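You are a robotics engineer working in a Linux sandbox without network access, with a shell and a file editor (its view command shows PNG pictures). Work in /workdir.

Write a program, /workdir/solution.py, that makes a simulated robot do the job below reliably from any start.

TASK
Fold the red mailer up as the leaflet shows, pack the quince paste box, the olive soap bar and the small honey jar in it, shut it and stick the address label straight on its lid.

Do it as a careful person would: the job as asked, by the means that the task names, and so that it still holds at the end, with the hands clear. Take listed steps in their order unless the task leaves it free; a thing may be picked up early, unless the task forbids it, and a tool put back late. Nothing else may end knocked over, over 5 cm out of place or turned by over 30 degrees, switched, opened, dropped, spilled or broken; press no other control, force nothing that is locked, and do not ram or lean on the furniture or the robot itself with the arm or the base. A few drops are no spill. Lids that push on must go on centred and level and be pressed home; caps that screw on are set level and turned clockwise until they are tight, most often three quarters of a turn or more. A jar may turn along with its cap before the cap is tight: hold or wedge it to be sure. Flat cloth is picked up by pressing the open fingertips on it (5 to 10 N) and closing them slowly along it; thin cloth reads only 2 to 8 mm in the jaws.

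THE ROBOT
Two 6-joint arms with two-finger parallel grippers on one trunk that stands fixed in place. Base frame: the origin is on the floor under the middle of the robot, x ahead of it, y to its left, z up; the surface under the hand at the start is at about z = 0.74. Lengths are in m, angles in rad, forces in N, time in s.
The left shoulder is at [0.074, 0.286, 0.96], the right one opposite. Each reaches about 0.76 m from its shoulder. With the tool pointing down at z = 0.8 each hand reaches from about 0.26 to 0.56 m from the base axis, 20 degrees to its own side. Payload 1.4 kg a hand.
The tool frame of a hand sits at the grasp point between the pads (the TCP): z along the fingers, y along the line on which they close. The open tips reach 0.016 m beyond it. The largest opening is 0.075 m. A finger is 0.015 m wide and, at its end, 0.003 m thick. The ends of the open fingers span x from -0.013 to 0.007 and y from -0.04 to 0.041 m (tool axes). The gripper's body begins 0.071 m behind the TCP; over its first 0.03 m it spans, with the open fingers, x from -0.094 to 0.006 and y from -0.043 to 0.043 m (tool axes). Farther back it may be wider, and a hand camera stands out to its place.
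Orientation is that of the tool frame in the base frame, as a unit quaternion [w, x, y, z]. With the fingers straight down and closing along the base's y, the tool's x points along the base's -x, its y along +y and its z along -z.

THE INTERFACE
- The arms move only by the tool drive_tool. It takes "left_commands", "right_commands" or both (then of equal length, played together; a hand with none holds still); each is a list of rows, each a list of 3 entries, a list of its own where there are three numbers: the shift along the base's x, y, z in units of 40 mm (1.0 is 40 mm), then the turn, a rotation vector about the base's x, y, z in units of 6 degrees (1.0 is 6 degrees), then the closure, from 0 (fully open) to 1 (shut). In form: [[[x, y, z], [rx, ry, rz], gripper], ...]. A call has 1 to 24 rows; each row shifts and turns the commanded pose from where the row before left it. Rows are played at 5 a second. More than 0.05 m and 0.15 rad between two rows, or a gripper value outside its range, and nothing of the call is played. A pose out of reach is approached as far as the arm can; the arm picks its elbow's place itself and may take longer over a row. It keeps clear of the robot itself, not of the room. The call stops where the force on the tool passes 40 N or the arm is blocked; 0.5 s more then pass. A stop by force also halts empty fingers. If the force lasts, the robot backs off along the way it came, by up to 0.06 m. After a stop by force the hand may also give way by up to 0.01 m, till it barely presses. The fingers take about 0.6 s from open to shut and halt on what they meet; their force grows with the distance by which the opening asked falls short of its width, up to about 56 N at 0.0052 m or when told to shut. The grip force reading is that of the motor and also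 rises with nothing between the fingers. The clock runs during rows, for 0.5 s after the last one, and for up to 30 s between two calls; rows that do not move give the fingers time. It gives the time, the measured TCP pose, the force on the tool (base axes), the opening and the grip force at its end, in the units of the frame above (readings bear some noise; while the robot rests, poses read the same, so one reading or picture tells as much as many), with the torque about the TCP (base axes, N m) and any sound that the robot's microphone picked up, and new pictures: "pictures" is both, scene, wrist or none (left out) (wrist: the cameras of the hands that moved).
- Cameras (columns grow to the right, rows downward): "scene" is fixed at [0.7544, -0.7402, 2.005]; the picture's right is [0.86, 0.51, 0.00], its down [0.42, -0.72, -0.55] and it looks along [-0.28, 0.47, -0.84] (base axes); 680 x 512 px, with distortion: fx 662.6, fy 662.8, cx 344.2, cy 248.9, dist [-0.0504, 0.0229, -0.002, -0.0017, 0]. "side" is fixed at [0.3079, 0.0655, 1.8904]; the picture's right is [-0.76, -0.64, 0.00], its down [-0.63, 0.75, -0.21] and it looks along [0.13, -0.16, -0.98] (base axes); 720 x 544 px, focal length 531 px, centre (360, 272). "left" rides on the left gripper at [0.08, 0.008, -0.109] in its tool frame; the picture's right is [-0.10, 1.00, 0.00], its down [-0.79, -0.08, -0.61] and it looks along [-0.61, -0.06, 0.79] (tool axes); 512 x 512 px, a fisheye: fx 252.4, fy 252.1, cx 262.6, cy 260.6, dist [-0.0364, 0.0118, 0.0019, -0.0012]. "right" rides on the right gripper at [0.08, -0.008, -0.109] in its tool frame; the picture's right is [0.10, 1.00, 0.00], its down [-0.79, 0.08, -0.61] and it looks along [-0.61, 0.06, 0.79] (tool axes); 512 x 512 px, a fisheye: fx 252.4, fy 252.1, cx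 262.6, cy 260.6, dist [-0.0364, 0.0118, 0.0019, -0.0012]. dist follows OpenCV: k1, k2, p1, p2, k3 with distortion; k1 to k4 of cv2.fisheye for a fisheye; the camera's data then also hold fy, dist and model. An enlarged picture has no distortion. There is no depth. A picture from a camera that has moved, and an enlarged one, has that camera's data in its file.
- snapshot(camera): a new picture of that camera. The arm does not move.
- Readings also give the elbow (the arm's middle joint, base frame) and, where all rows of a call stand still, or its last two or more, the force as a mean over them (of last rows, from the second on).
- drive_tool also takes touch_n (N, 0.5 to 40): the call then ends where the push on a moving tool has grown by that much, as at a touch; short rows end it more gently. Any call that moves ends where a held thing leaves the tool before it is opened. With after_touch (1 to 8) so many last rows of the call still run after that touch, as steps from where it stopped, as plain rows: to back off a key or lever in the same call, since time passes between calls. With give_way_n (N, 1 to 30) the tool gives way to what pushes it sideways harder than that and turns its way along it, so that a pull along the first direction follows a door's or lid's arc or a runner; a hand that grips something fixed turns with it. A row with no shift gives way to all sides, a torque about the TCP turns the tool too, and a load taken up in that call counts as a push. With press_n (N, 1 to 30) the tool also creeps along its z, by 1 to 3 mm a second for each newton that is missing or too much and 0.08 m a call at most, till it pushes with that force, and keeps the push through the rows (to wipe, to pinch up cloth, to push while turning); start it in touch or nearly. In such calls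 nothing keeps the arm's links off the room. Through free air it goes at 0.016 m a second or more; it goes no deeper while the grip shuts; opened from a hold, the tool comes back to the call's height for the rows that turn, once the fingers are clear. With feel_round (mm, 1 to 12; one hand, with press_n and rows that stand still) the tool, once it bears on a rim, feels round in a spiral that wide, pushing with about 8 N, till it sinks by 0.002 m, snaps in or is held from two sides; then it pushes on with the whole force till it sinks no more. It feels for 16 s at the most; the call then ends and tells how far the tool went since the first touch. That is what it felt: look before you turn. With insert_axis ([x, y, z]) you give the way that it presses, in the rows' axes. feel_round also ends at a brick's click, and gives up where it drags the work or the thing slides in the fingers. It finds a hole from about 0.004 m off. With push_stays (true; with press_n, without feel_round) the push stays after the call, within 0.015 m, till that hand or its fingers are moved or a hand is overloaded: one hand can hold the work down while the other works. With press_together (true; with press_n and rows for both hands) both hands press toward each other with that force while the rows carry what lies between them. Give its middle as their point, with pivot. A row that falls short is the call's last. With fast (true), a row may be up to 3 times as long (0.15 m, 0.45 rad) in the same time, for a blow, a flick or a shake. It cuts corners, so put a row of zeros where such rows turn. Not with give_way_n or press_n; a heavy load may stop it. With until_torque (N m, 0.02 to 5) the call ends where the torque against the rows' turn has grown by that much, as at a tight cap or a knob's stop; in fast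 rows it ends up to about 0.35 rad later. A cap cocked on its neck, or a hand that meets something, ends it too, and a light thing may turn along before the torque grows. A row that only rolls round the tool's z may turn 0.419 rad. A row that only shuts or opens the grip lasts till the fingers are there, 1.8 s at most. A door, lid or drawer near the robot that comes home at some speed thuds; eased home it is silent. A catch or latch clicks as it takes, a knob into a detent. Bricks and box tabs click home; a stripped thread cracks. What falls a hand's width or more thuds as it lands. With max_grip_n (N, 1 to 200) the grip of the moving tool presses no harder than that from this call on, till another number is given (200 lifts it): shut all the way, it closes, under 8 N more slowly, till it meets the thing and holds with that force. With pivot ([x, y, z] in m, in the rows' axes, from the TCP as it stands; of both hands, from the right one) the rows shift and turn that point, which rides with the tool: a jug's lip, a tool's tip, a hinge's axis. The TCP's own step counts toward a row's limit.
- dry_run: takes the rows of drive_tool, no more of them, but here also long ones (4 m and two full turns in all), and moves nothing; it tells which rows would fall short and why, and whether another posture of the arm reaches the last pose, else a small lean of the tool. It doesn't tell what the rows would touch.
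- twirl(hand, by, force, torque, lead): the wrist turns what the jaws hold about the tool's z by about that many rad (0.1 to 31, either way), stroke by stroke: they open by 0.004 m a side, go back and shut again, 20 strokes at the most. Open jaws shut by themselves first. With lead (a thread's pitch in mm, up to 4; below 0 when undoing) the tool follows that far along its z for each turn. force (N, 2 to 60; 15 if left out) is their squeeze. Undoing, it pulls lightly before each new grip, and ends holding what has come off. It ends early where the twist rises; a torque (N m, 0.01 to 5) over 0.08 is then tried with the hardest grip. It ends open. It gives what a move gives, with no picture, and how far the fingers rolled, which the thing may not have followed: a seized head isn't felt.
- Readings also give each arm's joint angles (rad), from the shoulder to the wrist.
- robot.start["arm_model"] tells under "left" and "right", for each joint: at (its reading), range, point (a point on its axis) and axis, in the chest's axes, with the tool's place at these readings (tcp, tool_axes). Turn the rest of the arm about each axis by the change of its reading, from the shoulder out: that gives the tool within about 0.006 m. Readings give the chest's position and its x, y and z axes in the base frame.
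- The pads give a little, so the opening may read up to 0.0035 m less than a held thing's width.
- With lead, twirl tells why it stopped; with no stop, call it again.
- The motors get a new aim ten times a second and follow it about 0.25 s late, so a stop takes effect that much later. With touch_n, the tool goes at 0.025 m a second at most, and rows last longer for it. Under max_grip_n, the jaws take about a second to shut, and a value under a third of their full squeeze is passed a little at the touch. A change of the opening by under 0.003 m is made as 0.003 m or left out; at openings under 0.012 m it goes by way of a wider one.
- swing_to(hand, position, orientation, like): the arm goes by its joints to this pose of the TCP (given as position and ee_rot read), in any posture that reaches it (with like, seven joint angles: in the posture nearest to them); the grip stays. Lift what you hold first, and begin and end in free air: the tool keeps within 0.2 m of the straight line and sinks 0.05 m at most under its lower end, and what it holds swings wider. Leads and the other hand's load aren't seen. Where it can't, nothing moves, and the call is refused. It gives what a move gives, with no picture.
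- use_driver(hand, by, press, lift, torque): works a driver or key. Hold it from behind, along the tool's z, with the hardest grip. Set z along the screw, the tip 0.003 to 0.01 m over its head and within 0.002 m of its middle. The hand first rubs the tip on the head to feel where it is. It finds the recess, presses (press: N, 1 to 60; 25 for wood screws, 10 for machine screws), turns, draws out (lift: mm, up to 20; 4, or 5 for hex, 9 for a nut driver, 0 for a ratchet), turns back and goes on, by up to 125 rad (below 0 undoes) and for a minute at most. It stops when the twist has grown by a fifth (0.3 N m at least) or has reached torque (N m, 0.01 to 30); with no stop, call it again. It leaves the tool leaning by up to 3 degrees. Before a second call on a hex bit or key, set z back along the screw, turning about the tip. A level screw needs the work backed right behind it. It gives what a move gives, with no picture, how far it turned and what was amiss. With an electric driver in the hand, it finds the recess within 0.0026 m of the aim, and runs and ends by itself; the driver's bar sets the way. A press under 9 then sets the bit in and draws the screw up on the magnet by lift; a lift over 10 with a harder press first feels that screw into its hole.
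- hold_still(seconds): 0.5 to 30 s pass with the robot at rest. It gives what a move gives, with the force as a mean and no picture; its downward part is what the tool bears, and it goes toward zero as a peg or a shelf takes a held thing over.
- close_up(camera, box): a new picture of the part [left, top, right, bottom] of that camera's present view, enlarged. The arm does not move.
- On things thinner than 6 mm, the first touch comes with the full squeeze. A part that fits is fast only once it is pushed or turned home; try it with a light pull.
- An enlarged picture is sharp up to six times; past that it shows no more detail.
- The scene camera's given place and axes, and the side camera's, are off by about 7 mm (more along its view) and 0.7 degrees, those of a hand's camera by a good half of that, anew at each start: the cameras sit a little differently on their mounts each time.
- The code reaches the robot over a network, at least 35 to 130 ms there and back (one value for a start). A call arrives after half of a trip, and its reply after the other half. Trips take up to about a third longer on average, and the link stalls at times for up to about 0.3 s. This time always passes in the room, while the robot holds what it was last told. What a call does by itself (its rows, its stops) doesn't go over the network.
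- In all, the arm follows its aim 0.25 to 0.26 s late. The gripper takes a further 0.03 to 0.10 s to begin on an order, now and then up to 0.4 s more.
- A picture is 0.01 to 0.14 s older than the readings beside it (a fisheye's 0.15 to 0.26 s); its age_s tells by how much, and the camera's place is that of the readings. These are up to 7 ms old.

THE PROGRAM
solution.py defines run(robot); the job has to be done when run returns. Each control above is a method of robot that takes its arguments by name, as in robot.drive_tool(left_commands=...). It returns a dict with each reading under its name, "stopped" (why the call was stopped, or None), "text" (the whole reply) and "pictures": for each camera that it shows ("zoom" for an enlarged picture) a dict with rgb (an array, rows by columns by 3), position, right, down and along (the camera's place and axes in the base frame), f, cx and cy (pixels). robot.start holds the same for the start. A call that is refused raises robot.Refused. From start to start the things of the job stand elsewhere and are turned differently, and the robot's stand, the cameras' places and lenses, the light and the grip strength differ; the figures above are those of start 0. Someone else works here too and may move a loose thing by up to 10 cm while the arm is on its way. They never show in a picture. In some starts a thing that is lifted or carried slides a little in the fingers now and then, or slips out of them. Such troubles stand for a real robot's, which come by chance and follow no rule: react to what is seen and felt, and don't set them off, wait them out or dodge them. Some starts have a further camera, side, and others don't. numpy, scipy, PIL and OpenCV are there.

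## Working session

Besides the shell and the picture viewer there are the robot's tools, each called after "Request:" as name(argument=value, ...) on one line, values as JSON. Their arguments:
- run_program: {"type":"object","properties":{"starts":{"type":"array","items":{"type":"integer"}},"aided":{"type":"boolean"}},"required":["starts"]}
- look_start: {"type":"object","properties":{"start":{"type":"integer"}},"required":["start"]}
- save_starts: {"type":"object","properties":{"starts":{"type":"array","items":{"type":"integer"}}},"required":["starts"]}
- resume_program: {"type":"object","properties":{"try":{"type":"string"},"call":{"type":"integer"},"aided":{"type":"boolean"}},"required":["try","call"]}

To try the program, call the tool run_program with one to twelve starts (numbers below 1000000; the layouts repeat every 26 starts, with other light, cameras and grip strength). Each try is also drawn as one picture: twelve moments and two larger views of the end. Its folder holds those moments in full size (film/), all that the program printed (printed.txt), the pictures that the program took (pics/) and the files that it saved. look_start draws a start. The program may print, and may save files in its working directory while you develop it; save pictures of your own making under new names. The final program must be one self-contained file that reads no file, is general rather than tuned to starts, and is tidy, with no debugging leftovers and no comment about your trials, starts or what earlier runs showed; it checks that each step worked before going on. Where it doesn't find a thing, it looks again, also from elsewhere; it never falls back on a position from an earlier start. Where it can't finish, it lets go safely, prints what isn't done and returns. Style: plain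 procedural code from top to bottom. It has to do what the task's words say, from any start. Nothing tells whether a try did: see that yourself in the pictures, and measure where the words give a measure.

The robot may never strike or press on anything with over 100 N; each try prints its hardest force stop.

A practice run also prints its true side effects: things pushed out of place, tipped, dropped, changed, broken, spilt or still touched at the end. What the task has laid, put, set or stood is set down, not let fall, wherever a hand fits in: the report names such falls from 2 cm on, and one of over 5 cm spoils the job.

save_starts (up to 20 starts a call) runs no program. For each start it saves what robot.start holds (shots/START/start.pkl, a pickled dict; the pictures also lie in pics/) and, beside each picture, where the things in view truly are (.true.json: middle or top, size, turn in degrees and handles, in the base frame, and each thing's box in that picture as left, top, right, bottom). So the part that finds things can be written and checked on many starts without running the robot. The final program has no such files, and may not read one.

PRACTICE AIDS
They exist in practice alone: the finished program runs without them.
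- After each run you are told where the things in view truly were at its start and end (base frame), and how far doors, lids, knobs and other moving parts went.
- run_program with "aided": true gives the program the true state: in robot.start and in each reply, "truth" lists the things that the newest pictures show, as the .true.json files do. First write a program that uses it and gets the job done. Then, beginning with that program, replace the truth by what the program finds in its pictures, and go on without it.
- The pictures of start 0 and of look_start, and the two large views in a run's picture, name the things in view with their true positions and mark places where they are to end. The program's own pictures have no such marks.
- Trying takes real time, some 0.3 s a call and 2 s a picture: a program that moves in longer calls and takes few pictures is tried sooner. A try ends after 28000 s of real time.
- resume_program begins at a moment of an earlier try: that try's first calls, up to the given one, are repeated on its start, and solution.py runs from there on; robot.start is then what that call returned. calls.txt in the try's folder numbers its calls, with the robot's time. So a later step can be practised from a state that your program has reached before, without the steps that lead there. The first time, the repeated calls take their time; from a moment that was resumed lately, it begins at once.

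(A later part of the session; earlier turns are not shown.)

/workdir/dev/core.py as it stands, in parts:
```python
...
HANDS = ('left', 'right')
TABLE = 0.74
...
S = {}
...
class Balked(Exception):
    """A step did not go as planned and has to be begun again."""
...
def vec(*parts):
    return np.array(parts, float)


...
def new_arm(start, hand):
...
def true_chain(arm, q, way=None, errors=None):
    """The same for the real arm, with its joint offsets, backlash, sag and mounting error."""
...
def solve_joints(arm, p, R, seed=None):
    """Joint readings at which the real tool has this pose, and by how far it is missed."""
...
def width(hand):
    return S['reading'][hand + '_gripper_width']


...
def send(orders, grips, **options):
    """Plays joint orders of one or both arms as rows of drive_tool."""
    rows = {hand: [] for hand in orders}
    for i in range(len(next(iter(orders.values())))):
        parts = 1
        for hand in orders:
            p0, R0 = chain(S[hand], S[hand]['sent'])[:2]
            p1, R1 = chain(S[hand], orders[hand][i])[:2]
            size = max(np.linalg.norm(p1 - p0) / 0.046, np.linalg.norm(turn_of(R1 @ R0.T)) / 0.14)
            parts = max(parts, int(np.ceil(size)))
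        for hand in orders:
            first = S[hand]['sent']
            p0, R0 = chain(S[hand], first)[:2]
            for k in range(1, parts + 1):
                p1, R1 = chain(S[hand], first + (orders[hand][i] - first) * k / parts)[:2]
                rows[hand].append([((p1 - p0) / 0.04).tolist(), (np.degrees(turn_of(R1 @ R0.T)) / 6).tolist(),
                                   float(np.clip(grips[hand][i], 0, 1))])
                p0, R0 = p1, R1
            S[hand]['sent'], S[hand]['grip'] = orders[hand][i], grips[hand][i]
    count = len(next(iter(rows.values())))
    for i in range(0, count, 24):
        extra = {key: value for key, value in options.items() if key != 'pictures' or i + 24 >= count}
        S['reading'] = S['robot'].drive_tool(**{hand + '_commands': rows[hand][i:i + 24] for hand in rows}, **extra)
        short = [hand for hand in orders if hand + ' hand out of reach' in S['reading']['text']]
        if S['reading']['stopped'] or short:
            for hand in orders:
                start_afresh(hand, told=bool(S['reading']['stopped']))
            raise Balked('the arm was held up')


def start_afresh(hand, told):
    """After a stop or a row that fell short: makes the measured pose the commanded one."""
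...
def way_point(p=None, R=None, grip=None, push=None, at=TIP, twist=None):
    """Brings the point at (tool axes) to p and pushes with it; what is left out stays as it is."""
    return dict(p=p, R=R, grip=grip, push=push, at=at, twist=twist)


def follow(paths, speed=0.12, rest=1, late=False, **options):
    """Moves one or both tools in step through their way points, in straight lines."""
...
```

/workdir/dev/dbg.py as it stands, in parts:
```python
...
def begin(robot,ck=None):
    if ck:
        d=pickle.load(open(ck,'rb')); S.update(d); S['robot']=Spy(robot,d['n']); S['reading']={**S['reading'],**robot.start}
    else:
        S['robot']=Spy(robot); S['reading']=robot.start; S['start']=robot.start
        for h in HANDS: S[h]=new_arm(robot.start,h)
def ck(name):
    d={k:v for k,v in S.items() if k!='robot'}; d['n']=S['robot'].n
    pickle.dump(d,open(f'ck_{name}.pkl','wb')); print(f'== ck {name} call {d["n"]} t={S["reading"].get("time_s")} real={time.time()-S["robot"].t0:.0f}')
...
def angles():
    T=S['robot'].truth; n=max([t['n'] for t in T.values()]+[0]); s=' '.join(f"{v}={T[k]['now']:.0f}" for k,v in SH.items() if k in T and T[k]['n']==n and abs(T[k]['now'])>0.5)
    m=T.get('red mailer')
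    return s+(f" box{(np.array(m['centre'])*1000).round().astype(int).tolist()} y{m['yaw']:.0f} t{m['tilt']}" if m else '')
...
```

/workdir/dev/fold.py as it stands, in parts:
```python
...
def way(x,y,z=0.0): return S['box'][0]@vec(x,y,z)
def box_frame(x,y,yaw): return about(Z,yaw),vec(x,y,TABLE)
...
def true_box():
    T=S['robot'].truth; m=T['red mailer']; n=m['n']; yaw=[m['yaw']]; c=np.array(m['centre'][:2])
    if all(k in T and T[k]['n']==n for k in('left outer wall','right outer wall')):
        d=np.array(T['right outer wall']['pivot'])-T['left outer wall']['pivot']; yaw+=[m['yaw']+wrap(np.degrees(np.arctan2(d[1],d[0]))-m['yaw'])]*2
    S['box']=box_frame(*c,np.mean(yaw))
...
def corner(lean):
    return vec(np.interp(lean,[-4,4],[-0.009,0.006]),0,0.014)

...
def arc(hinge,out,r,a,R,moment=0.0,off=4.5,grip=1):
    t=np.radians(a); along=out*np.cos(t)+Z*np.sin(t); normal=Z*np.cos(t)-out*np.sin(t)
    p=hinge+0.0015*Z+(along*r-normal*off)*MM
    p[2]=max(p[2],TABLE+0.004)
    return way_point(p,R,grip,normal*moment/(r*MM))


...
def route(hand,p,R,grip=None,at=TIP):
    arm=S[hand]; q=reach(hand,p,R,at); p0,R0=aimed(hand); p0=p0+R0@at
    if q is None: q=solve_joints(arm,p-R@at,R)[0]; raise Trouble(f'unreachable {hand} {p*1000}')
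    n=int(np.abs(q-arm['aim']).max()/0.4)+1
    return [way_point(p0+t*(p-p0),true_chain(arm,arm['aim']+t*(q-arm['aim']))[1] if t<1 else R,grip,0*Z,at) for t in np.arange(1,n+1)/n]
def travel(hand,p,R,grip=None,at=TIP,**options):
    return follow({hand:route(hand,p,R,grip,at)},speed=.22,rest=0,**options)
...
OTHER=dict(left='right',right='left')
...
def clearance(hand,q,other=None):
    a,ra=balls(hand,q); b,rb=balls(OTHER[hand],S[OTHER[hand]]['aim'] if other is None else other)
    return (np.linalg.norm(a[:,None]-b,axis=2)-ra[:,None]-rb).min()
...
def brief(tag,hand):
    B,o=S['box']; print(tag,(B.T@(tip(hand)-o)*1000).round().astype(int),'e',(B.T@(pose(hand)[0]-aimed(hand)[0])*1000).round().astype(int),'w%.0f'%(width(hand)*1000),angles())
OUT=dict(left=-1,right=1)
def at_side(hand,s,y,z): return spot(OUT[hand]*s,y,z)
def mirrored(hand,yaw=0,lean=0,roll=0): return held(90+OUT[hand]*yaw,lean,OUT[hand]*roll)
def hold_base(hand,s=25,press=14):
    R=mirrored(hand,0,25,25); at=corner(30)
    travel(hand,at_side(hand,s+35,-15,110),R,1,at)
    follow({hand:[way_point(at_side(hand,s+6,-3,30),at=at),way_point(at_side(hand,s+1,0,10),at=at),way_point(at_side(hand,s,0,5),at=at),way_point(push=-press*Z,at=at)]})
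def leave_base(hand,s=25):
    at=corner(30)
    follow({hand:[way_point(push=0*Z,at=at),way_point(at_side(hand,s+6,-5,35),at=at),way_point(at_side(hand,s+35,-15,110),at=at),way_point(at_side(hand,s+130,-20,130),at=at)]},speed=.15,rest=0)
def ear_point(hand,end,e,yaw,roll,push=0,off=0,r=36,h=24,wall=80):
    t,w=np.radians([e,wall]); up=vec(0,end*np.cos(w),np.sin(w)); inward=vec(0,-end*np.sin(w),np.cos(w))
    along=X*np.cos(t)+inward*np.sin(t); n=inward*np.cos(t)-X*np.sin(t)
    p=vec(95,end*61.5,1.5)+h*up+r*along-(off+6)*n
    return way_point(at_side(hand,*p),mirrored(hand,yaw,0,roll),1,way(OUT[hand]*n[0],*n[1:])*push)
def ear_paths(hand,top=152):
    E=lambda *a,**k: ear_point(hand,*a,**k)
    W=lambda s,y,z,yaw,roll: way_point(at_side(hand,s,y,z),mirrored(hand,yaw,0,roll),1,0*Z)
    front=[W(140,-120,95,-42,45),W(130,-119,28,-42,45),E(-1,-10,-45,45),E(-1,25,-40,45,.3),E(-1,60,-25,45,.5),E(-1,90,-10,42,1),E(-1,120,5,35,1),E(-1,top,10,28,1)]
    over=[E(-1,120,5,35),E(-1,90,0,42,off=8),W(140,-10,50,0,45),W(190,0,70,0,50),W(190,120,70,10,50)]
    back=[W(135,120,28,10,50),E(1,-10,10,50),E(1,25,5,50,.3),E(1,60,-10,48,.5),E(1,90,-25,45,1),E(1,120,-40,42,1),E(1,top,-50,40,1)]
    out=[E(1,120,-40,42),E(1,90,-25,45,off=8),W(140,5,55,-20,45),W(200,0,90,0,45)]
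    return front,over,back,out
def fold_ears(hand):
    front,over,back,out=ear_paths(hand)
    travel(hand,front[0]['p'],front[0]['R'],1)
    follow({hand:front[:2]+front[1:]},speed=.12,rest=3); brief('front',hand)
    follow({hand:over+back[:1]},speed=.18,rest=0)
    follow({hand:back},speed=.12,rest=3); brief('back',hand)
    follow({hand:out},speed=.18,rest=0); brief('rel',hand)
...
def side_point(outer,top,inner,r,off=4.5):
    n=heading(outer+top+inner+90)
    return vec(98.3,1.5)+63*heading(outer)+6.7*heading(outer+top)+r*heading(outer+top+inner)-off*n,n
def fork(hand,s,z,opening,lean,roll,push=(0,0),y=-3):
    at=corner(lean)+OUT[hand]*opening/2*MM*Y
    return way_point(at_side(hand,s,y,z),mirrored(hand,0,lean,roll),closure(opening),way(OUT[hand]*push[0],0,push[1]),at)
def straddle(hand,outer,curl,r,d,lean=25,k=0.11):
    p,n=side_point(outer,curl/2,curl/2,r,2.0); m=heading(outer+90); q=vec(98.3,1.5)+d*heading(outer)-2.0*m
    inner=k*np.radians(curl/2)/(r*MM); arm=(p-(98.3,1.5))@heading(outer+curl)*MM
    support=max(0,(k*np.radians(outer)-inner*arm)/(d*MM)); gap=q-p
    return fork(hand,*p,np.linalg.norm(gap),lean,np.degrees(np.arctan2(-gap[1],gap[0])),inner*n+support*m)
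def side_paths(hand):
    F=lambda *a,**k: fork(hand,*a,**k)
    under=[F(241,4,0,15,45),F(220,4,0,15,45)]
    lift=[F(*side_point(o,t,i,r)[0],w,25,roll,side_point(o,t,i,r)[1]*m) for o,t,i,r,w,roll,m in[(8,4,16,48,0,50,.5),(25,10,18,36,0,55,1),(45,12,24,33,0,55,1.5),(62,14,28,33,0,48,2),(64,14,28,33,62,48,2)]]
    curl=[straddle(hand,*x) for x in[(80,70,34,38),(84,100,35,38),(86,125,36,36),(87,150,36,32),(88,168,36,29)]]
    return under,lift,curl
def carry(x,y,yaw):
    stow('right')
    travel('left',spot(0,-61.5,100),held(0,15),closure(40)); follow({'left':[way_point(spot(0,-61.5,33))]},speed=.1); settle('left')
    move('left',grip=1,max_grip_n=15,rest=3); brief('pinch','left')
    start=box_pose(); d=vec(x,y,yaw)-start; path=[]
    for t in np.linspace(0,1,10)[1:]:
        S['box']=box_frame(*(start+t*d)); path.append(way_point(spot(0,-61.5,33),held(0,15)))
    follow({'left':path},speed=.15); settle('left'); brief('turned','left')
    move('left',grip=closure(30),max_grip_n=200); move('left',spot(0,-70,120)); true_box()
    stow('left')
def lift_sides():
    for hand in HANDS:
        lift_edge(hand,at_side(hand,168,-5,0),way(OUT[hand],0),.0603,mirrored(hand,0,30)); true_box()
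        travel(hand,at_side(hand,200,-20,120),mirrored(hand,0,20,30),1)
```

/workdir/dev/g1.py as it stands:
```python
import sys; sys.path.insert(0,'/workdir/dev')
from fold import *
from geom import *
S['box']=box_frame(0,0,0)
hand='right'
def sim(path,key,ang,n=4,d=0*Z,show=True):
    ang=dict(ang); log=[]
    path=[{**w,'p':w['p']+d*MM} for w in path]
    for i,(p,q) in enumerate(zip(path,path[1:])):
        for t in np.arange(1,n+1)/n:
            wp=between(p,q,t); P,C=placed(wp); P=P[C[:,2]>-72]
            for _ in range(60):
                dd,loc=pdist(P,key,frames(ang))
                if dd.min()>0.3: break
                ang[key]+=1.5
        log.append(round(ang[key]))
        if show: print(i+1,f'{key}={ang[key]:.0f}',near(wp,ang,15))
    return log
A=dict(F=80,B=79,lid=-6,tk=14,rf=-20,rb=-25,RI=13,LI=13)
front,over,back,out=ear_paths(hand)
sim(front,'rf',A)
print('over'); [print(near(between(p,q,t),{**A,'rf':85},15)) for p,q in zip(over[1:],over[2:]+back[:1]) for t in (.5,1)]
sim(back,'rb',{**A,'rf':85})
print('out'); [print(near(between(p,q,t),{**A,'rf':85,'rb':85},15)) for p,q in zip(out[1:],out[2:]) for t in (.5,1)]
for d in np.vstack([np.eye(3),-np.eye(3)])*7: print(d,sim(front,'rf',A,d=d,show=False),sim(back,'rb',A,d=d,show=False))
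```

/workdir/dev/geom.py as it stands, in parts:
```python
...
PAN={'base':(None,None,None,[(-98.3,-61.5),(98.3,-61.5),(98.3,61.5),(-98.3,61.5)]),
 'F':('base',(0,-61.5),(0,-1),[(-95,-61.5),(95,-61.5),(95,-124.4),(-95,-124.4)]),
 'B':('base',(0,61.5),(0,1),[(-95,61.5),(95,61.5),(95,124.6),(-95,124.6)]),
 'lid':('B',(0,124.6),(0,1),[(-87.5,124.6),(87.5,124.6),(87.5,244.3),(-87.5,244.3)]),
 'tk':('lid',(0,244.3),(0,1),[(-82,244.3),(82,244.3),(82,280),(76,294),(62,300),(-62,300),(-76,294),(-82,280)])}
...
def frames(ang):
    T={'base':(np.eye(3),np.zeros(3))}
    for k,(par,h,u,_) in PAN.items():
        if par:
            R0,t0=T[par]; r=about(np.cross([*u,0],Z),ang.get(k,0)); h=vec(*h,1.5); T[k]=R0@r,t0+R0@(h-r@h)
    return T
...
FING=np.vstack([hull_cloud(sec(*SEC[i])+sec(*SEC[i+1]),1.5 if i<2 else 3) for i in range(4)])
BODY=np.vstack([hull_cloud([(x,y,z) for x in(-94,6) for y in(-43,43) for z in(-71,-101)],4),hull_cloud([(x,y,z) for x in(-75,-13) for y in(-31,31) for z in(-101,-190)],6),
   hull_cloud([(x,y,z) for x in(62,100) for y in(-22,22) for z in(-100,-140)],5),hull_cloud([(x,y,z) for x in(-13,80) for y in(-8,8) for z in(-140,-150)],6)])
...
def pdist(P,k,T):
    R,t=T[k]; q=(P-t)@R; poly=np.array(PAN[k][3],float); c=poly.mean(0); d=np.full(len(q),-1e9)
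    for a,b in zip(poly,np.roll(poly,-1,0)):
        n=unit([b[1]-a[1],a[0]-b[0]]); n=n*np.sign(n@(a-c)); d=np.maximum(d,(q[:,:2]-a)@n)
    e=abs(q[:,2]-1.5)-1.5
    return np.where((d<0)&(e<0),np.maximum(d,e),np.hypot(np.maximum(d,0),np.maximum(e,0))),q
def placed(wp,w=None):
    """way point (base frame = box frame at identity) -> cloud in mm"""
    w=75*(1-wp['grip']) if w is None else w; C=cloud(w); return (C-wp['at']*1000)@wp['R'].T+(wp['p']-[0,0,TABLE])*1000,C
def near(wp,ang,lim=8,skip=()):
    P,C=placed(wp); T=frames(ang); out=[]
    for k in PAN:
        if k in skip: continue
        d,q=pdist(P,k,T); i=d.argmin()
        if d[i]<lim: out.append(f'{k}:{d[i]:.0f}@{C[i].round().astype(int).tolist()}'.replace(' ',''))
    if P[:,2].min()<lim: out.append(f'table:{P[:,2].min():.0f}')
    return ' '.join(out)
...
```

```bash
cd /workdir; cat > dev/lg.py <<'E'
import sys; sys.path.insert(0,'/workdir/dev')
from fold import *
run,ckf,hand,a,b=sys.argv[1:6]
S.update(pickle.load(open(ckf,'rb'))); B,o=S['box']
for e in pickle.load(open(f'runs/{run}/log.pkl','rb')):
    if int(a)<=e['n']<=int(b):
        q=np.array(e['r'][hand+'_joint angles'])[JOINTS]; p,R=true_chain(S[hand],q,e['arms'][hand]['way'])[:2]; p2,R2=true_chain(S[hand],e['arms'][hand]['aim'],e['arms'][hand]['way'])[:2]
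        print(e['n'],e['r']['time_s'],B.T@(p+R@TIP-o)*1000,'aim',B.T@(p2+R2@TIP-o)*1000,'F',B.T@e['r'][hand+'_ft_force'],'w',e['r'][hand+'_gripper_width'],e['r'][hand+'_grasp_force'])
E
python3 dev/lg.py 040_start6 runs/040_start6/ck_f.pkl right 124 140; sed -n 8,16p runs/040_start6/calls.txt | cut -c1-200
```

```text
124 265.6 [157.1 -11.9 131.9] aim [157.6 -13.8 133.1] F [-2.1  7.  -0.4] w 0.0 40.8
125 267.5 [156.9 -14.8 130.6] aim [157.6 -13.8 133.1] F [-2.8  6.5 -0.4] w 0.0 40.8
126 270.3 [157.7 -14.4 131. ] aim [157.6 -13.8 133.1] F [-3.1  6.9 -1.5] w 0.0 41.0
127 272.7 [ 140.7 -123.    92.1] aim [ 139.4 -120.7   95. ] F [ 0.2  5.9 -2.9] w 0.0 41.5
128 278.1 [ 63.7 -44.6  31.1] aim [ 65.8 -44.1  29. ] F [ 3.7 -9.9  2. ] w 0.0 40.8
129 282.4 [140.9  59.7  31.4] aim [142.4  60.3  28. ] F [-0.1 -0.1  1.3] w 0.0 41.5
130 286.8 [65.8 47.  29.3] aim [66.2 43.5 29. ] F [ 4.2 -6.3  3. ] w 0.0 40.9
131 289.2 [199.   10.2  87.4] aim [200.  -1.  90.] F [ -1.6 -10.5   1. ] w 0.0 40.4
132 290.8 [243.7  -2.1   8.8] aim [244.5   4.7  13.5] F [1.7 0.5 3.1] w 0.0 40.8
133 292.4 [222.9   1.5   0.8] aim [221.4   4.6   5.5] F [ 4.2  7.3 -3.6] w 0.0 40.9
134 294.8 [122.9   3.2 101.8] aim [128.4   4.2  99. ] F [ 2.7 -1.9 -3.9] w 0.0 41.4
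135 296.4 [143.6   0.6  72.9] aim [145.8   4.3  76.9] F [ 0.5 -0.2  4. ] w 0.0618 0.1
136 298.1 [98.1  1.7 57.6] aim [95.3  4.2 65.2] F [2.8 0.5 4.2] w 0.0589 0.7
137 300.7 [89.9  1.9 49.6] aim [86.8  4.2 56.5] F [ 3.6  0.1 -1.6] w 0.0474 6.7
138 303.0 [86.4  2.6 47. ] aim [85.1  4.3 47.3] F [ 0.2 -0.9  1.3] w 0.039 3.1
8 16.9 s drive_tool
9 18.9 s drive_tool
10 20.5 s drive_tool
11 22.5 s drive_tool
12 24.4 s drive_tool
13 26.8 s drive_tool
14 29.4 s drive_tool
15 31.2 s drive_tool
16 34.5 s drive_tool
```

```bash
cd /workdir; cat >> dev/geom.py <<'E'
import pickle, fold
def setup(x=.46,y=.12,yaw=-90):
    st6=pickle.load(open('/workdir/shots/6/start.pkl','rb'))
    for h in HANDS: S[h]=new_arm(st6,h)
    S['C']=fold.box_frame(x,y,yaw); S['box']=fold.box_frame(0,0,0)
def world(wp):
    B,o=S['C']; return o+B@(wp['p']-[0,0,TABLE]),B@wp['R']
def ik(hand,wp):
    p,R=world(wp); arm=S[hand]; d=p[:2]-arm['points'][0][:2]
    seed=vec(np.arctan2(d[1],d[0])*arm['axes'][0][2],0.5,1.4,1.2,1.57,0)
    return solve_joints(arm,p-R@wp['at'],R,seed)
def arm_ok(hand,wp,other=None):
    q,miss=ik(hand,wp); arm=S[hand]; p,R=world(wp); cam=p+R@(vec(.08,0,-.115)-wp['at'])
    m=np.minimum(q-arm['low'],arm['high']-q); s=f'j{m.argmin()+1}:{np.degrees(m.min()):.0f}' if m.min()<.25 else ''
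    if miss>1e-3: s+=f' MISS{miss*1000:.0f}'
    if cam[0]<.22 and cam[2]<.93: s+=f' cam{cam[0]*1000:.0f}'
    if other is not None:
        c=fold.clearance(hand,q,ik(fold.OTHER[hand],other)[0])
        if c<.04: s+=f' arms{c*1000:.0f}'
    return s
E
cat > dev/g3.py <<'E'
import sys; sys.path.insert(0,'/workdir/dev')
from fold import *
from geom import *
setup(.46,.12)
print(np.degrees(S['left']['low']),np.degrees(S['left']['high']))
for hand in HANDS:
    o=OTHER[hand]; hold=way_point(at_side(o,25,0,5),mirrored(o,0,25,25),1,at=corner(30)); print(hand,'holder',arm_ok(o,hold))
    for name,path in zip('front over back out under lift curl'.split(),ear_paths(hand)+side_paths(hand)):
        print(' ',name,[arm_ok(hand,w,hold) for w in path])
    for yaw,roll in((10,50),(-10,50),(10,35),(-10,35)):
        print(yaw,roll,[arm_ok(hand,way_point(at_side(hand,135,120,28),mirrored(hand,yaw,l,roll),1)) for l in(0,10,20,30,40)])
E
python3 dev/g3.py
```

```text
[-148.  -88.    2.  -88.    2. -118.] [173. 118. 175.  88. 178. 118.]
left holder 
  front [' cam218', ' cam219', '', '', '', '', '', ' arms18']
  over ['', '', '', 'j4:11', 'j4:2 MISS48']
  back ['j4:2 MISS44', 'j4:2 MISS20', 'j4:2 MISS1', '', '', '', '']
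  out ['', '', '', 'j4:10']
  under ['', '']
  lift ['', '', '', '', '']
  curl ['', '', '', ' arms21', ' arms12']
10 50 ['j4:2 MISS44', 'j4:2 MISS29', '', '', '']
-10 50 ['j3:5 MISS9', '', '', '', '']
10 35 ['j4:2 MISS36', 'j3:2 MISS14', '', '', '']
-10 35 ['j3:5 MISS8', '', '', '', '']
right holder 
  front [' cam218', ' cam219', '', '', '', '', '', ' arms18']
  over ['', '', '', '', 'j3:2 MISS47']
  back ['j3:2 MISS49', 'j3:2 MISS18', '', '', '', '', '']
  out ['', '', '', '']
  under ['', '']
  lift ['', '', '', '', '']
  curl ['', '', '', ' arms21', ' arms12']
10 50 ['j3:2 MISS49', 'j3:6 MISS10', '', '', '']
-10 50 ['', '', '', '', '']
10 35 ['j3:2 MISS55', 'j3:2 MISS18', '', '', '']
-10 35 ['j3:2 MISS12', '', '', '', '']
```

```bash
cd /workdir; python3 - <<'E'
s=open('dev/fold.py').read()
a=s.index('def ear_point'); b=s.index('def fold_ears')
s=s[:a]+'''def ear_point(hand,end,e,attitude,push=0,off=0,r=36,h=24,wall=80):
    t,w=np.radians([e,wall]); up=vec(0,end*np.cos(w),np.sin(w)); inward=vec(0,-end*np.sin(w),np.cos(w))
    along=X*np.cos(t)+inward*np.sin(t); n=inward*np.cos(t)-X*np.sin(t)
    p=vec(95,end*61.5,1.5)+h*up+r*along-(off+6)*n
    return way_point(at_side(hand,*p),mirrored(hand,*attitude),1,way(OUT[hand]*n[0],*n[1:])*push)
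def ear_paths(hand,top=152):
    E=lambda *a,**k: ear_point(hand,*a,**k)
    W=lambda s,y,z,attitude: way_point(at_side(hand,s,y,z),mirrored(hand,*attitude),1,0*Z)
    front=[W(140,-120,95,(-42,0,45)),W(130,-119,28,(-42,0,45)),E(-1,-10,(-45,0,45)),E(-1,25,(-40,0,45),.3),E(-1,60,(-25,0,45),.5),E(-1,90,(-10,0,42),1),E(-1,120,(5,0,37),1),E(-1,top,(8,0,32),1)]
    over=[E(-1,120,(5,0,37)),E(-1,90,(0,0,42),off=8),W(140,-10,50,(0,5,45)),W(185,0,60,(-5,15,45)),W(185,122,60,(-5,22,50))]
    back=[W(133,122,28,(-5,20,50)),E(1,-10,(-5,15,50)),E(1,25,(-5,8,50),.3),E(1,60,(-15,3,48),.5),E(1,90,(-25,0,45),1),E(1,120,(-40,0,42),1),E(1,top,(-50,0,40),1)]
    out=[E(1,120,(-40,0,42)),E(1,90,(-25,0,45),off=8),W(140,5,55,(-20,5,45)),W(200,0,90,(0,15,45))]
    return front,over,back,out
'''+s[b:]
s=s.replace("'w%.0f'%(width(hand)*1000),angles())","'w%.0f'%(width(hand)*1000),angles(),f'MISS{S[\"miss\"]*1000:.0f}' if S.get('miss',0)>1e-3 else ''); S['miss']=0")
s=s.replace("R=mirrored(hand,0,25,25); at=corner(30)","R=mirrored(hand,0,22,32); at=corner(30)").replace("(hand,s=25,press=14)","(hand,s=22,press=14)").replace("(hand,s=25)","(hand,s=22)")
open('dev/fold.py','w').write(s)
s=open('dev/g3.py').read()
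s=s[:s.index('    for yaw,roll')].replace("at_side(o,25,0,5),mirrored(o,0,25,25)","at_side(o,22,0,5),mirrored(o,0,22,32)")+"    print(near(hold,dict(F=85,B=82,lid=-5,lf=100,lb=100,rf=100,rb=100),25),'|',near(hold,dict(F=90,B=90,lid=-5,lf=90,lb=90,rf=90,rb=90,LO=90,LT=90,LI=90,RO=90,RT=90,RI=90),25))\n"
open('dev/g3.py','w').write(s)
E
python3 dev/g3.py; python3 dev/g1.py | grep -v '^$'
```

```text
[-148.  -88.    2.  -88.    2. -118.] [173. 118. 175.  88. 178. 118.]
left holder 
  front [' cam218', ' cam219', '', '', '', '', '', ' arms32']
  over ['', '', '', '', '']
  back ['', '', '', '', '', '', '']
  out ['', '', '', '']
  under ['', '']
  lift ['', '', '', '', '']
  curl ['', '', '', ' arms29', ' arms21']
base:0@[6,-3,14] B:13@[-86,-19,-51] lid:4@[-97,-13,-55] rf:-1@[6,-30,-71] rb:6@[-62,-19,-52] rw:3@[-97,-20,-55] table:3 | base:0@[6,-3,14] F:21@[6,-32,-94] B:8@[-80,-18,-48] lid:-1@[-96,21,-63] rf:-1@[0,-35,-71] rb:12@[-54,-20,-57] rw:-1@[-92,-21,-61] RO:-1@[6,-36,-80] RT:-1@[-21,-30,-71] RI:-1@[-6,-30,-71] table:3
right holder 
  front [' cam218', ' cam219', '', '', '', '', '', ' arms32']
  over ['', '', '', '', '']
  back ['', '', '', '', '', '', '']
  out ['', '', '', '']
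  under ['', '']
  lift ['', '', '', '', '']
  curl ['', '', '', ' arms29', ' arms21']
base:0@[6,3,14] B:13@[-86,19,-51] lid:4@[-97,13,-55] lf:-1@[6,30,-71] lb:6@[-62,19,-52] lw:3@[-97,20,-55] table:3 | base:0@[6,3,14] F:21@[6,32,-94] B:8@[-80,18,-48] lid:-1@[-96,-21,-63] lf:-1@[6,36,-74] lb:12@[-54,20,-57] lw:-1@[-92,21,-61] LO:-1@[6,36,-80] LT:-1@[-21,30,-71] LI:-1@[-6,30,-71] table:3
1 rf=-20 
2 rf=2 rf:1@[-24,8,-6]
3 rf=26 rf:0@[-9,3,14]
4 rf=60 rf:1@[-9,3,14]
5 rf=90 rf:1@[6,3,14]
6 rf=122 rf:0@[6,3,14] rw:11@[-100,-5,-71]
7 rf=158 F:13@[6,3,14] rf:1@[6,3,14]
over
rb:9@[6,0,-15]
1 rb=16 rb:1@[6,11,-20]
2 rb=34 rb:1@[6,3,14]
3 rb=65 rb:0@[6,3,14]
4 rb=92 rb:1@[6,3,14]
5 rb=119 rb:1@[6,3,14]
6 rb=150 rf:14@[6,-18,-49] rb:1@[-9,3,14] rw:9@[-88,43,-71]
out
[7. 0. 0.] [-20, 0, 24, 52, 78, 110, 152] [12, 29, 58, 83, 112, 142]
[0. 7. 0.] [-20, 10, 36, 62, 90, 116, 148] [8, 26, 60, 92, 125, 162]
[0. 0. 7.] [-20, 2, 28, 60, 90, 121, 157] [14, 35, 66, 92, 119, 148]
[-7. -0. -0.] [-20, 6, 32, 68, 103, 133, 163] [18, 40, 76, 101, 126, 156]
[-0. -7. -0.] [-20, -4, 19, 54, 90, 132, 170] [23, 41, 70, 92, 116, 140]
[-0. -0. -7.] [-20, 1, 25, 58, 90, 124, 160] [16, 32, 65, 92, 120, 152]
```

```bash
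cd /workdir; cat > dev/g4.py <<'E'
import sys; sys.path.insert(0,'/workdir/dev')
from fold import *
from geom import *
import geom
setup(.46,.12)
geom.FING=geom.FING[::6]; geom.BODY=geom.BODY[::4]
W={}
for h in HANDS:
    f,ov,b,out=ear_paths(h); u,l,c=side_paths(h)
    W[h]=[ik(h,w)[0] for w in (f[-1],f[-2],b[-1],c[-1],c[-2],fork(h,90,28,9,25,0))]
states=[frames(dict(F=90,B=88,lid=-3,lf=92,lb=92,rf=92,rb=92,LO=90,LT=90,LI=90,RO=90,RT=90,RI=90))]
def score(x,show=False):
    s,y,yaw,lean,roll=x; out=[]
    for o in HANDS:
        hold=way_point(at_side(o,s,y,5),mirrored(o,yaw,lean,roll),1,at=corner(30)); q,miss=ik(o,hold)
        cl=min(clearance(OTHER[o],w,q) for w in W[OTHER[o]])*1000
        p,R=world(hold); cam=(p+R@(vec(.08,0,-.115)-hold['at']))[0]*1000
        out+=[cl-14,cam-200,15-miss*1e4]
    P,C=placed(hold); out+=[min(pdist(P,k,states[0])[0].min() for k in PAN if k!='base')]
    if show: print(np.round(x),np.round(out))
    return min(out)
from scipy.optimize import minimize
for x0 in([15,0,0,28,22],[15,-10,-20,20,25],[10,0,20,35,20]):
    r=minimize(lambda x:-score(x)+max(0,8-x[0]),x0,method='Nelder-Mead',options=dict(maxfev=200,initial_simplex=np.vstack([x0,x0+8*np.eye(5)]))); score(r.x,True)
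E
time python3 dev/g4.py
```

```text
[ 62.   3. -13.  31.   2.] [  9. 136.  15.   9. 136.  15.   9.]
[ 11.  10. -25.  24.  24.] [  7. 146.  15.   7. 146.  15.   7.]
[ 20. -24.  29.  51.  23.] [ 16. 112.  14.  16. 112.  15.  -1.]
real	0m32.545s
user	0m32.567s
sys	0m0.144s
```

```bash
cd /workdir; python3 - <<'E'
s=open('dev/g4.py').read()
s=s[:s.index('from scipy.optimize')].replace("fork(h,90,28,9,25,0)","fork(h,91,28,9,25,4)").replace("if show: print(np.round(x),np.round(out))","if show: print(np.round(x),np.round(out[:2]),round(out[-1]),[round(1000*clearance('left',w,q)) for w in W['left']])")
s+='''
for x in [(50,-5,-12,30,8),(45,-8,0,30,10),(45,-5,-25,30,8),(45,0,-35,30,5),(40,-8,-20,30,12),(35,-10,0,30,15),(55,-8,0,28,5),(45,-10,10,35,12),(45,0,-45,35,0)]: score(x,True)
'''
open('dev/g5.py','w').write(s)
E
python3 dev/g5.py
```

```text
[ 50  -5 -12  30   8] [  5. 127.] 10 [27, 49, 50, 19, 29, 25]
[45 -8  0 30 10] [ -2. 123.] 8 [13, 39, 57, 12, 22, 17]
[ 45  -5 -25  30   8] [  5. 134.] 8 [36, 55, 35, 22, 34, 31]
[ 45   0 -35  30   5] [-13. 151.] 14 [36, 52, 13, 2, 15, 12]
[ 40  -8 -20  30  12] [  6. 126.] 5 [28, 50, 43, 20, 29, 26]
[ 35 -10   0  30  15] [ -4. 121.] 3 [10, 37, 59, 10, 20, 16]
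[55 -8  0 28  5] [  1. 126.] 10 [18, 42, 56, 15, 27, 21]
[ 45 -10  10  35  12] [ -1. 120.] 3 [13, 43, 59, 21, 29, 26]
[ 45   0 -45  35   0] [-39. 165.] 2 [25, 40, 4, -15, -2, -6]
```

```bash
cd /workdir; python3 dev/lg.py 040_start6 runs/040_start6/ck_f.pkl left 135 140; python3 - <<'E'
import pickle
L=pickle.load(open('/workdir/runs/040_start6/log.pkl','rb')); print(L[-1]['r']['text'][:900]); print(list(L[-1]['r']))
E
```

```text
135 296.4 [-29.3   5.9   2.3] aim [-25.5   3.9   8.1] F [-2.5 -1.4 22.2] w 0.0 35.1
136 298.1 [-29.    5.7   2.3] aim [-25.5   3.9   8.1] F [-2.3 -3.7 22.7] w 0.0 35.0
137 300.7 [-29.    5.7   2.4] aim [-25.5   3.9   8.1] F [-2.9 -2.3 22.4] w 0.0 35.5
138 303.0 [-29.8  12.4   9.3] aim [-25.5   3.9   8.1] F [-2.2 -1.2  4.1] w 0.0 35.1
time_s: 303.0
left_position: [0.4783, 0.0521, 0.7678]
left_ee_rot: [0.258, -0.032, 0.944, -0.204]
left_ft_force: [-1.2, 2.2, 4.1]
left_torque: [0.04, 0.09, -0.04]
left_gripper_width: 0.0
left_grasp_force: 35.1
left_joint angles: [0.447, 0.719, 0.0, 1.897, -0.136, 1.454, 0.557]
left_elbow: [0.2351, 0.216, 1.159]
right_position: [0.4673, -0.0645, 0.7936]
right_ee_rot: [0.188, 0.029, 0.97, 0.152]
right_ft_force: [-0.9, -0.2, 1.3]
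right_torque: [-0.07, 0.03, 0.0]
right_gripper_width: 0.039
right_grasp_force: 3.1
right_joint angles: [0.443, 0.679, 0.0, 1.737, 0.248, 1.475, 0.527]
right_elbow: [0.228, -0.22, 1.1651]
right joints allow a turn about the tool's z of: [1.571, -2.618]
chest position: [-0.0001, 0.0001, 0.9601]
chest axes: [[1.0, 0.0, 0.0002], [0.0, 1.0, -0.0001], [-0.0002, 0.0001, 1.0]]
stopped in row 6 (right hand): the held thing left the tool; the commanded pose is now the measur
['stopped', 'text', 'time_s', 'left_position', 'left_ee_rot', 'left_ft_force', 'left_torque', 'left_gripper_width', 'left_grasp_force', 'left_joint angles', 'left_elbow', 'right_position', 'right_ee_rot', 'right_ft_force', 'right_torque', 'right_gripper_width', 'right_grasp_force', 'right_joint angles', 'right_elbow', "right joints allow a turn about the tool's z of", 'chest position', 'chest axes', 'stopped in row 6 (right hand)']
```

```bash
cd /workdir; python3 - <<'E'
s=open('dev/core.py').read()
s=s.replace('''            for hand in orders:
                start_afresh(hand, told=bool(S['reading']['stopped']))
''','''            for hand in HANDS if S['reading']['stopped'] else orders:
                start_afresh(hand, told=bool(S['reading']['stopped']))
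''')
open('dev/core.py','w').write(s)
s=open('dev/fold.py').read()
a=s.index('def hold_base'); b=s.index('def ear_point')
s=s[:a]+'''def holder_point(hand,z,press=0.0,s=52,y=-4):
    return way_point(at_side(hand,s,y,z),mirrored(hand,-18,30,7),1,-press*Z,corner(30))
def hold_base(hand,press=14):
    w=holder_point(hand,110,s=62,y=-20); travel(hand,w['p'],w['R'],1,w['at'])
    follow({hand:[holder_point(hand,40,y=-8),holder_point(hand,12),holder_point(hand,5),holder_point(hand,5,press)]})
def leave_base(hand):
    follow({hand:[holder_point(hand,5),holder_point(hand,40,y=-8),holder_point(hand,110,s=62,y=-20),holder_point(hand,130,s=170,y=-25)]},speed=.15,rest=0)
'''+s[b:]
s=s.replace("np.degrees(np.arctan2(-gap[1],gap[0])),inner","max(6,np.degrees(np.arctan2(-gap[1],gap[0]))),inner")
s+='''def insist(paths,**options):
    for _ in range(3):
        try: return follow(paths,**options)
        except Balked:
            if 'left the tool' not in (S['reading']['stopped'] or ''): raise
    raise Balked('slipped')
def roll_side(hand):
    under,lift,curl=side_paths(hand); o=OTHER[hand]
    w=fork(hand,250,50,0,15,45); travel(hand,w['p'],w['R'],1,w['at']); follow({hand:[fork(hand,243,12,0,15,45)]},speed=.15,rest=0)
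    follow({hand:under},speed=.05,rest=0); brief('under',hand)
    follow({hand:lift[:-1]},speed=.12,rest=0); brief('lift',hand)
    follow({hand:lift[-1:]},speed=.05,late=True)
    for w in curl: insist({hand:[w],o:[holder_point(o,5,20)]},speed=.08,late=True); brief('curl',hand)
'''
open('dev/fold.py','w').write(s)
E
cat > solution.py <<'E'
import sys
sys.path.insert(0,'/workdir/dev')
from fold import *
@main
def run(robot):
    begin(robot,'/workdir/runs/040_start6/ck_e.pkl'); true_box()
    hold_base('right'); true_box(); fold_ears('left'); leave_base('right')
    hold_base('left',press=20); true_box(); fold_ears('right'); true_box()
    ck('f')
    hand='right'; roll_side(hand)
    ck('g')
    insist({hand:[fork(hand,91,28,9,25,4,(-4,0))],'left':[holder_point('left',5,20)]},speed=.05,rest=3,pictures='wrist'); brief('pinch',hand); print(S['reading']['text'][-400:])
E
```

```text
(no output)
```

Request:
resume_program(try="040_start6", call=116, aided=true)

```text
start 6: the program ran to its end; ended at 307 s after 26 calls; force stops 0; side effects: fp box is still touched; fp box right side is still touched; fp box right inner is still touched; picture: runs/041_start6/film.png
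truly, at the start (base frame, m): red mailer middle [0.38, -0.051, 0.741], turned -84.0 degrees; quince paste box middle [0.555, 0.309, 0.749], turned 170.0 degrees; red mailer inside top [0.384, -0.051, 0.743], turned -84.0 degrees; olive soap bar middle [0.338, 0.341, 0.749], turned 68.0 degrees; small honey jar middle [0.404, -0.472, 0.759], turned -104.0 degrees; address label middle [0.532, -0.446, 0.815], turned -114.0 degrees; red mailer left front ear middle [0.276, 0.062, 0.741], turned to -0.0 degrees (shut 90.0, open 0.0); red mailer right inner wall middle [0.4, -0.249, 0.741], turned to 0.0 degrees (shut 90.0, open 0.0); red mailer right wall top middle [0.397, -0.215, 0.741], turned to 0.0 degrees (shut 90.0, open 0.0); red mailer right outer wall middle [0.393, -0.18, 0.741], turned to 0.0 degrees (shut 90.0, open 0.0); red mailer right front ear middle [0.301, -0.182, 0.741], turned to -0.0 degrees (shut 90.0, open 0.0); red mailer left outer wall middle [0.367, 0.078, 0.741], turned to 0.0 degrees (shut 90.0, open 0.0); red mailer left wall top middle [0.363, 0.113, 0.741], turned to 0.0 degrees (shut 90.0, open 0.0); red mailer left inner wall middle [0.36, 0.147, 0.741], turned to 0.0 degrees (shut 90.0, open 0.0); red mailer front wall middle [0.288, -0.06, 0.741], turned to 0.0 degrees (shut 90.0, open 0.0); red mailer right back ear middle [0.484, -0.163, 0.741], turned to 0.0 degrees (shut 90.0, open 0.0)
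truly, at the end (base frame, m): red mailer middle [0.472, 0.029, 0.741], turned -89.0 degrees; quince paste box middle [0.555, 0.309, 0.749], turned 170.0 degrees; olive soap bar middle [0.338, 0.341, 0.749], turned 68.0 degrees; small honey jar middle [0.404, -0.472, 0.759], turned -104.0 degrees; address label middle [0.532, -0.446, 0.815], turned -114.0 degrees; red mailer right wall top middle [0.472, -0.04, 0.799], turned to 68.4 degrees (shut 90.0, open 0.0); red mailer right inner wall middle [0.472, -0.008, 0.788], turned to 18.3 degrees (shut 90.0, open 0.0); red mailer right outer wall middle [0.473, -0.056, 0.771], turned to 113.7 degrees (shut 90.0, open 0.0); red mailer left front ear middle [0.414, 0.128, 0.782], turned to 81.2 degrees (shut 90.0, open 0.0); red mailer right front ear middle [0.404, -0.042, 0.773], turned to 153.7 degrees (shut 90.0, open 0.0); red mailer left outer wall middle [0.47, 0.159, 0.742], turned to 0.7 degrees (shut 90.0, open 0.0); red mailer right back ear middle [0.541, -0.04, 0.774], turned to 152.7 degrees (shut 90.0, open 0.0); red mailer left back ear middle [0.527, 0.131, 0.782], turned to 76.9 degrees (shut 90.0, open 0.0); red mailer front wall middle [0.393, 0.028, 0.767], turned to 56.1 degrees (shut 90.0, open 0.0); red mailer back wall middle [0.551, 0.03, 0.768], turned to 55.6 degrees (shut 90.0, open 0.0); red mailer left wall top middle [0.469, 0.194, 0.742], turned to -0.3 degrees (shut 90.0, open 0.0)
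truly, parts that move: red mailer left front ear turns from 90 (shut) to 0 (open) degrees: -0 at the start, -11.8 to 155.6 on the way, 81.2 at the end; red mailer right inner wall turns from 90 (shut) to 0 (open) degrees: 0 at the start, 0 to 35.4 on the way, 18.3 at the end; red mailer right wall top turns from 90 (shut) to 0 (open) degrees: 0 at the start, 0 to 68.4 on the way, 68.4 at the end; red mailer right outer wall turns from 90 (shut) to 0 (open) degrees: 0 at the start, -0.1 to 113.7 on the way, 113.7 at the end; red mailer right front ear turns from 90 (shut) to 0 (open) degrees: -0 at the start, -11.8 to 157.8 on the way, 153.7 at the end; red mailer left outer wall turns from 90 (shut) to 0 (open) degrees: 0 at the start, -0.3 to 0.8 on the way, 0.7 at the end; red mailer left wall top turns from 90 (shut) to 0 (open) degrees: 0 at the start, -0.3 to 0.4 on the way, -0.3 at the end; red mailer left inner wall turns from 90 (shut) to 0 (open) degrees: 0 at the start, 0 to 40.8 on the way, 17 at the end
front [-64 -44  29] e [2 0 0] w0 F=74 B=75 lf=156 rf=-12 lb=-20 rb=-20 box[470, 28, 741] y-90 t0 
back [-66  42  23] e [ 0 -2 -6] w0 F=74 B=75 lf=81 rf=-12 lb=149 box[470, 28, 741] y-90 t0 
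rel [-203   10   88] e [-2 10 -2] w0 F=74 B=75 rf=-12 lb=77 rb=-20 LI=17 box[470, 28, 741] y-90 t0 
front [ 64 -45  31] e [-2 -1  2] w0 F=72 B=75 lf=81 rf=158 lb=77 rb=-20 box[470, 28, 741] y-90 t0 
back [67 45 26] e [ 0  1 -3] w0 F=72 B=74 lf=81 rf=83 lb=77 rb=142 box[470, 28, 741] y-90 t0 
rel [201  12  90] e [ 0 11  0] w0 F=72 B=74 lf=81 lb=77 rb=75 RI=14 box[470, 28, 741] y-90 t0 
== ck f call 131 t=288.6 real=61
under [225   3   4] e [ 3 -2 -2] w0 F=72 B=74 lf=81 lb=77 rb=75 RI=14 box[470, 28, 741] y-90 t0 
lift [121   3 102] e [-7 -1  3] w0 F=72 B=74 lf=81 rf=83 lb=77 rb=82 RO=70 RT=8 RI=25 box[470, 28, 741] y-90 t0 
curl [102  -3  54] e [  6  -7 -10] w59 F=71 B=72 lf=81 rf=115 lb=77 rb=118 RO=98 RT=10 RI=23 box[470, 28, 741] y-90 t0 
curl [87  0 57] e [ 0 -4  0] w50 F=67 B=67 lf=81 rf=148 lb=77 rb=146 RO=106 RT=31 RI=29 box[470, 28, 741] y-90 t0 
curl [70  4 56] e [-14   0   8] w39 F=64 B=64 lf=81 rf=144 lb=77 rb=144 RO=107 RT=54 RI=30 box[470, 28, 741] y-90 t0 
curl [68  6 61] e [-19   2  22] w29 F=63 B=64 lf=81 rf=147 lb=77 rb=145 RO=108 RT=52 RI=31 box[470, 28, 741] y-90 t0 
curl [67  8 63] e [-24   4  29] w19 F=61 B=61 lf=81 rf=152 lb=77 rb=151 LO=1 RO=110 RT=54 RI=28 box[471, 29, 741] y-89 t0 
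== ck g call 141 t=305.8 real=87
pinch [68 10 62] e [-26   5  30] w11 F=56 B=56 lf=81 rf=154 lb=77 rb=153 LO=1 RO=114 RT=68 RI=18 box[472, 29, 741] y-89 t0 
ripper_width: 0.0106
right_grasp_force: 13.6
right_joint angles: [0.539, 0.714, 0.0, 1.567, 0.428, 1.662, 0.478]
right_elbow: [0.225, -0.2011, 1.1601]
left joints allow a turn about the tool's z of: [2.967, -1.222]
right joints allow a turn about the tool's z of: [1.396, -0.873]
chest position: [-0.0007, -0.0001, 0.9602]
chest axes: [[1.0, 0.0, 0.0007], [0.0, 1.0, 0.0001], [-0.0007, -0.0001, 1.0]]
```

```bash
cd /workdir; python3 - <<'E'
s=open('dev/fold.py').read()
a=s.index('def side_paths'); b=s.index('def carry')
s=s[:a]+'''def side_paths(hand):
    F=lambda *a,**k: fork(hand,*a,**k)
    under=[F(240,25,0,15,50),F(208,22,0,15,50)]
    lift=[F(*side_point(o,c/2,c/2,r)[0],w,25,roll,side_point(o,c/2,c/2,r)[1]*m) for o,c,r,w,roll,m in[(0,50,40,0,52,.3),(18,58,38,0,55,1),(38,60,38,0,52,1),(52,62,38,0,45,1.2),(54,62,38,68,45,1.2)]]
    curl=[straddle(hand,*x) for x in[(72,80,40,36),(82,105,41,38),(85,130,41,36),(87,152,40,32),(88,168,38,29)]]
    return under,lift,curl
def pin_point(hand,z,press=0.0,s=125):
    return way_point(at_side(hand,-s,-5,z),mirrored(hand,-10,22,42),1,-press*Z,corner(30))
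def crease_paths(hand):
    P=lambda r,a,roll,m=0: arc(at_side(hand,165,-3,0),way(OUT[hand],0),r,a,mirrored(hand,0,15,roll),m)
    return [P(78,6,45),P(76,0,45),P(55,0,45)],[P(53,22,50,.08),P(50,45,55,.12),P(48,70,55,.15),P(48,92,50,.18),P(48,115,45,.2)],[P(48,90,50),P(48,60,52),P(50,35,52),P(95,25,50),P(130,55,40)]
def crease_side(hand):
    o=OTHER[hand]; under,sweep,back=crease_paths(hand)
    follow({o:route(o,pin_point(o,110,s=60)['p'],pin_point(o,0)['R'],1,corner(30)),hand:route(hand,at_side(hand,255,-3,50),under[0]['R'],1)},speed=.2,rest=0)
    follow({o:[pin_point(o,40,s=118),pin_point(o,12),pin_point(o,5),pin_point(o,5,16)],hand:under[:1]}); brief('pin',o)
    follow({hand:under[1:]},speed=.05,rest=0); brief('under',hand)
    follow({hand:sweep},speed=.1,rest=3); brief('swept',hand)
    follow({hand:back},speed=.15,rest=0)
    follow({o:[pin_point(o,5),pin_point(o,40,s=118),pin_point(o,110,s=60),pin_point(o,130,s=-120)]},speed=.18,rest=0); brief('left',o)
'''+s[b:]
s=s.replace("w=fork(hand,250,50,0,15,45); travel(hand,w['p'],w['R'],1,w['at']); follow({hand:[fork(hand,243,12,0,15,45)]},speed=.15,rest=0)","w=fork(hand,250,85,0,15,45); travel(hand,w['p'],w['R'],1,w['at'])").replace("follow({hand:under},speed=.05,rest=0); brief('under',hand)\n    follow({hand:lift[:-1]}","follow({hand:under[:1]+under+lift[:-1]}")
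s=s.replace("W(140,-10,50,(0,5,45)),W(185,0,60,(-5,15,45)),W(185,122,60,(-5,22,50))","W(135,-10,55,(0,5,42)),W(175,0,70,(-5,15,45)),W(185,122,70,(-5,22,50))").replace("W(140,5,55,(-20,5,45)),W(200,0,90,(0,15,45))","W(135,5,60,(-20,5,42)),W(200,0,95,(0,15,45))")
open('dev/fold.py','w').write(s)
E
cat > dev/g3.py <<'E'
import sys; sys.path.insert(0,'/workdir/dev')
from fold import *
from geom import *
setup(.46,.12)
A=dict(F=85,B=82,lid=-5,lf=-12,rf=-12,lb=-20,rb=-20)
for hand in HANDS:
    o=OTHER[hand]; pin=pin_point(o,5); print(hand,'pin',arm_ok(o,pin),'|',arm_ok(o,pin_point(o,110,s=60)),near(pin,A,20),'|',near(pin_point(o,110,s=60),A,20),'|',near(pin_point(o,130,s=-120),A,20))
    print([[arm_ok(hand,w,pin) for w in p] for p in crease_paths(hand)])
    hold=holder_point(o,5); print([[arm_ok(hand,w,hold) for w in p] for p in side_paths(hand)])
print([near(w,A,15,skip=('RI','RT','RO')) for w in crease_paths('right')[1]])
A.update(RT=25,RI=25)
for p in ear_paths('right'): print([near(w,A,10,skip=[k for k in PAN if k not in('RI',)]).split('@')[0] for w in p])
print([(round(75*(1-w['grip'])),round(np.degrees(np.arcsin(-w['R'][2,1]))),(w['p']*1000-[0,0,740])[[0,2]].round().tolist()) for w in side_paths('right')[2]])
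E
python3 dev/g3.py
```

```text
left pin  |  base:14@[-14,-6,3] F:-1@[6,-43,-101] LO:-0@[6,-3,14] table:3 |  | 
[['', '', ''], ['', '', '', '', ' arms36'], ['', '', '', '', '']]
[['', ''], ['', '', '', '', ''], ['', '', '', ' arms28', ' arms30']]
right pin  |  base:14@[-14,6,3] F:-1@[6,43,-101] RO:-0@[6,3,14] table:3 |  | 
[['', '', ''], ['', '', '', '', ' arms36'], ['', '', '', '', '']]
[['', ''], ['', '', '', '', ''], ['', '', '', ' arms28', ' arms31']]
['table:14', '', '', '', '']
['', '', 'RI:10', 'RI:1', 'RI:8', '', '', '']
['', '', '', '', '']
['', 'RI:-1', 'RI:5', 'RI:1', 'RI:7', '', '']
['', 'RI:7', '', '']
[(61, -60, [81.0, 88.0]), (52, -31, [61.0, 66.0]), (41, -12, [63.0, 46.0]), (29, -6, [73.0, 33.0]), (19, -6, [83.0, 29.0])]
```

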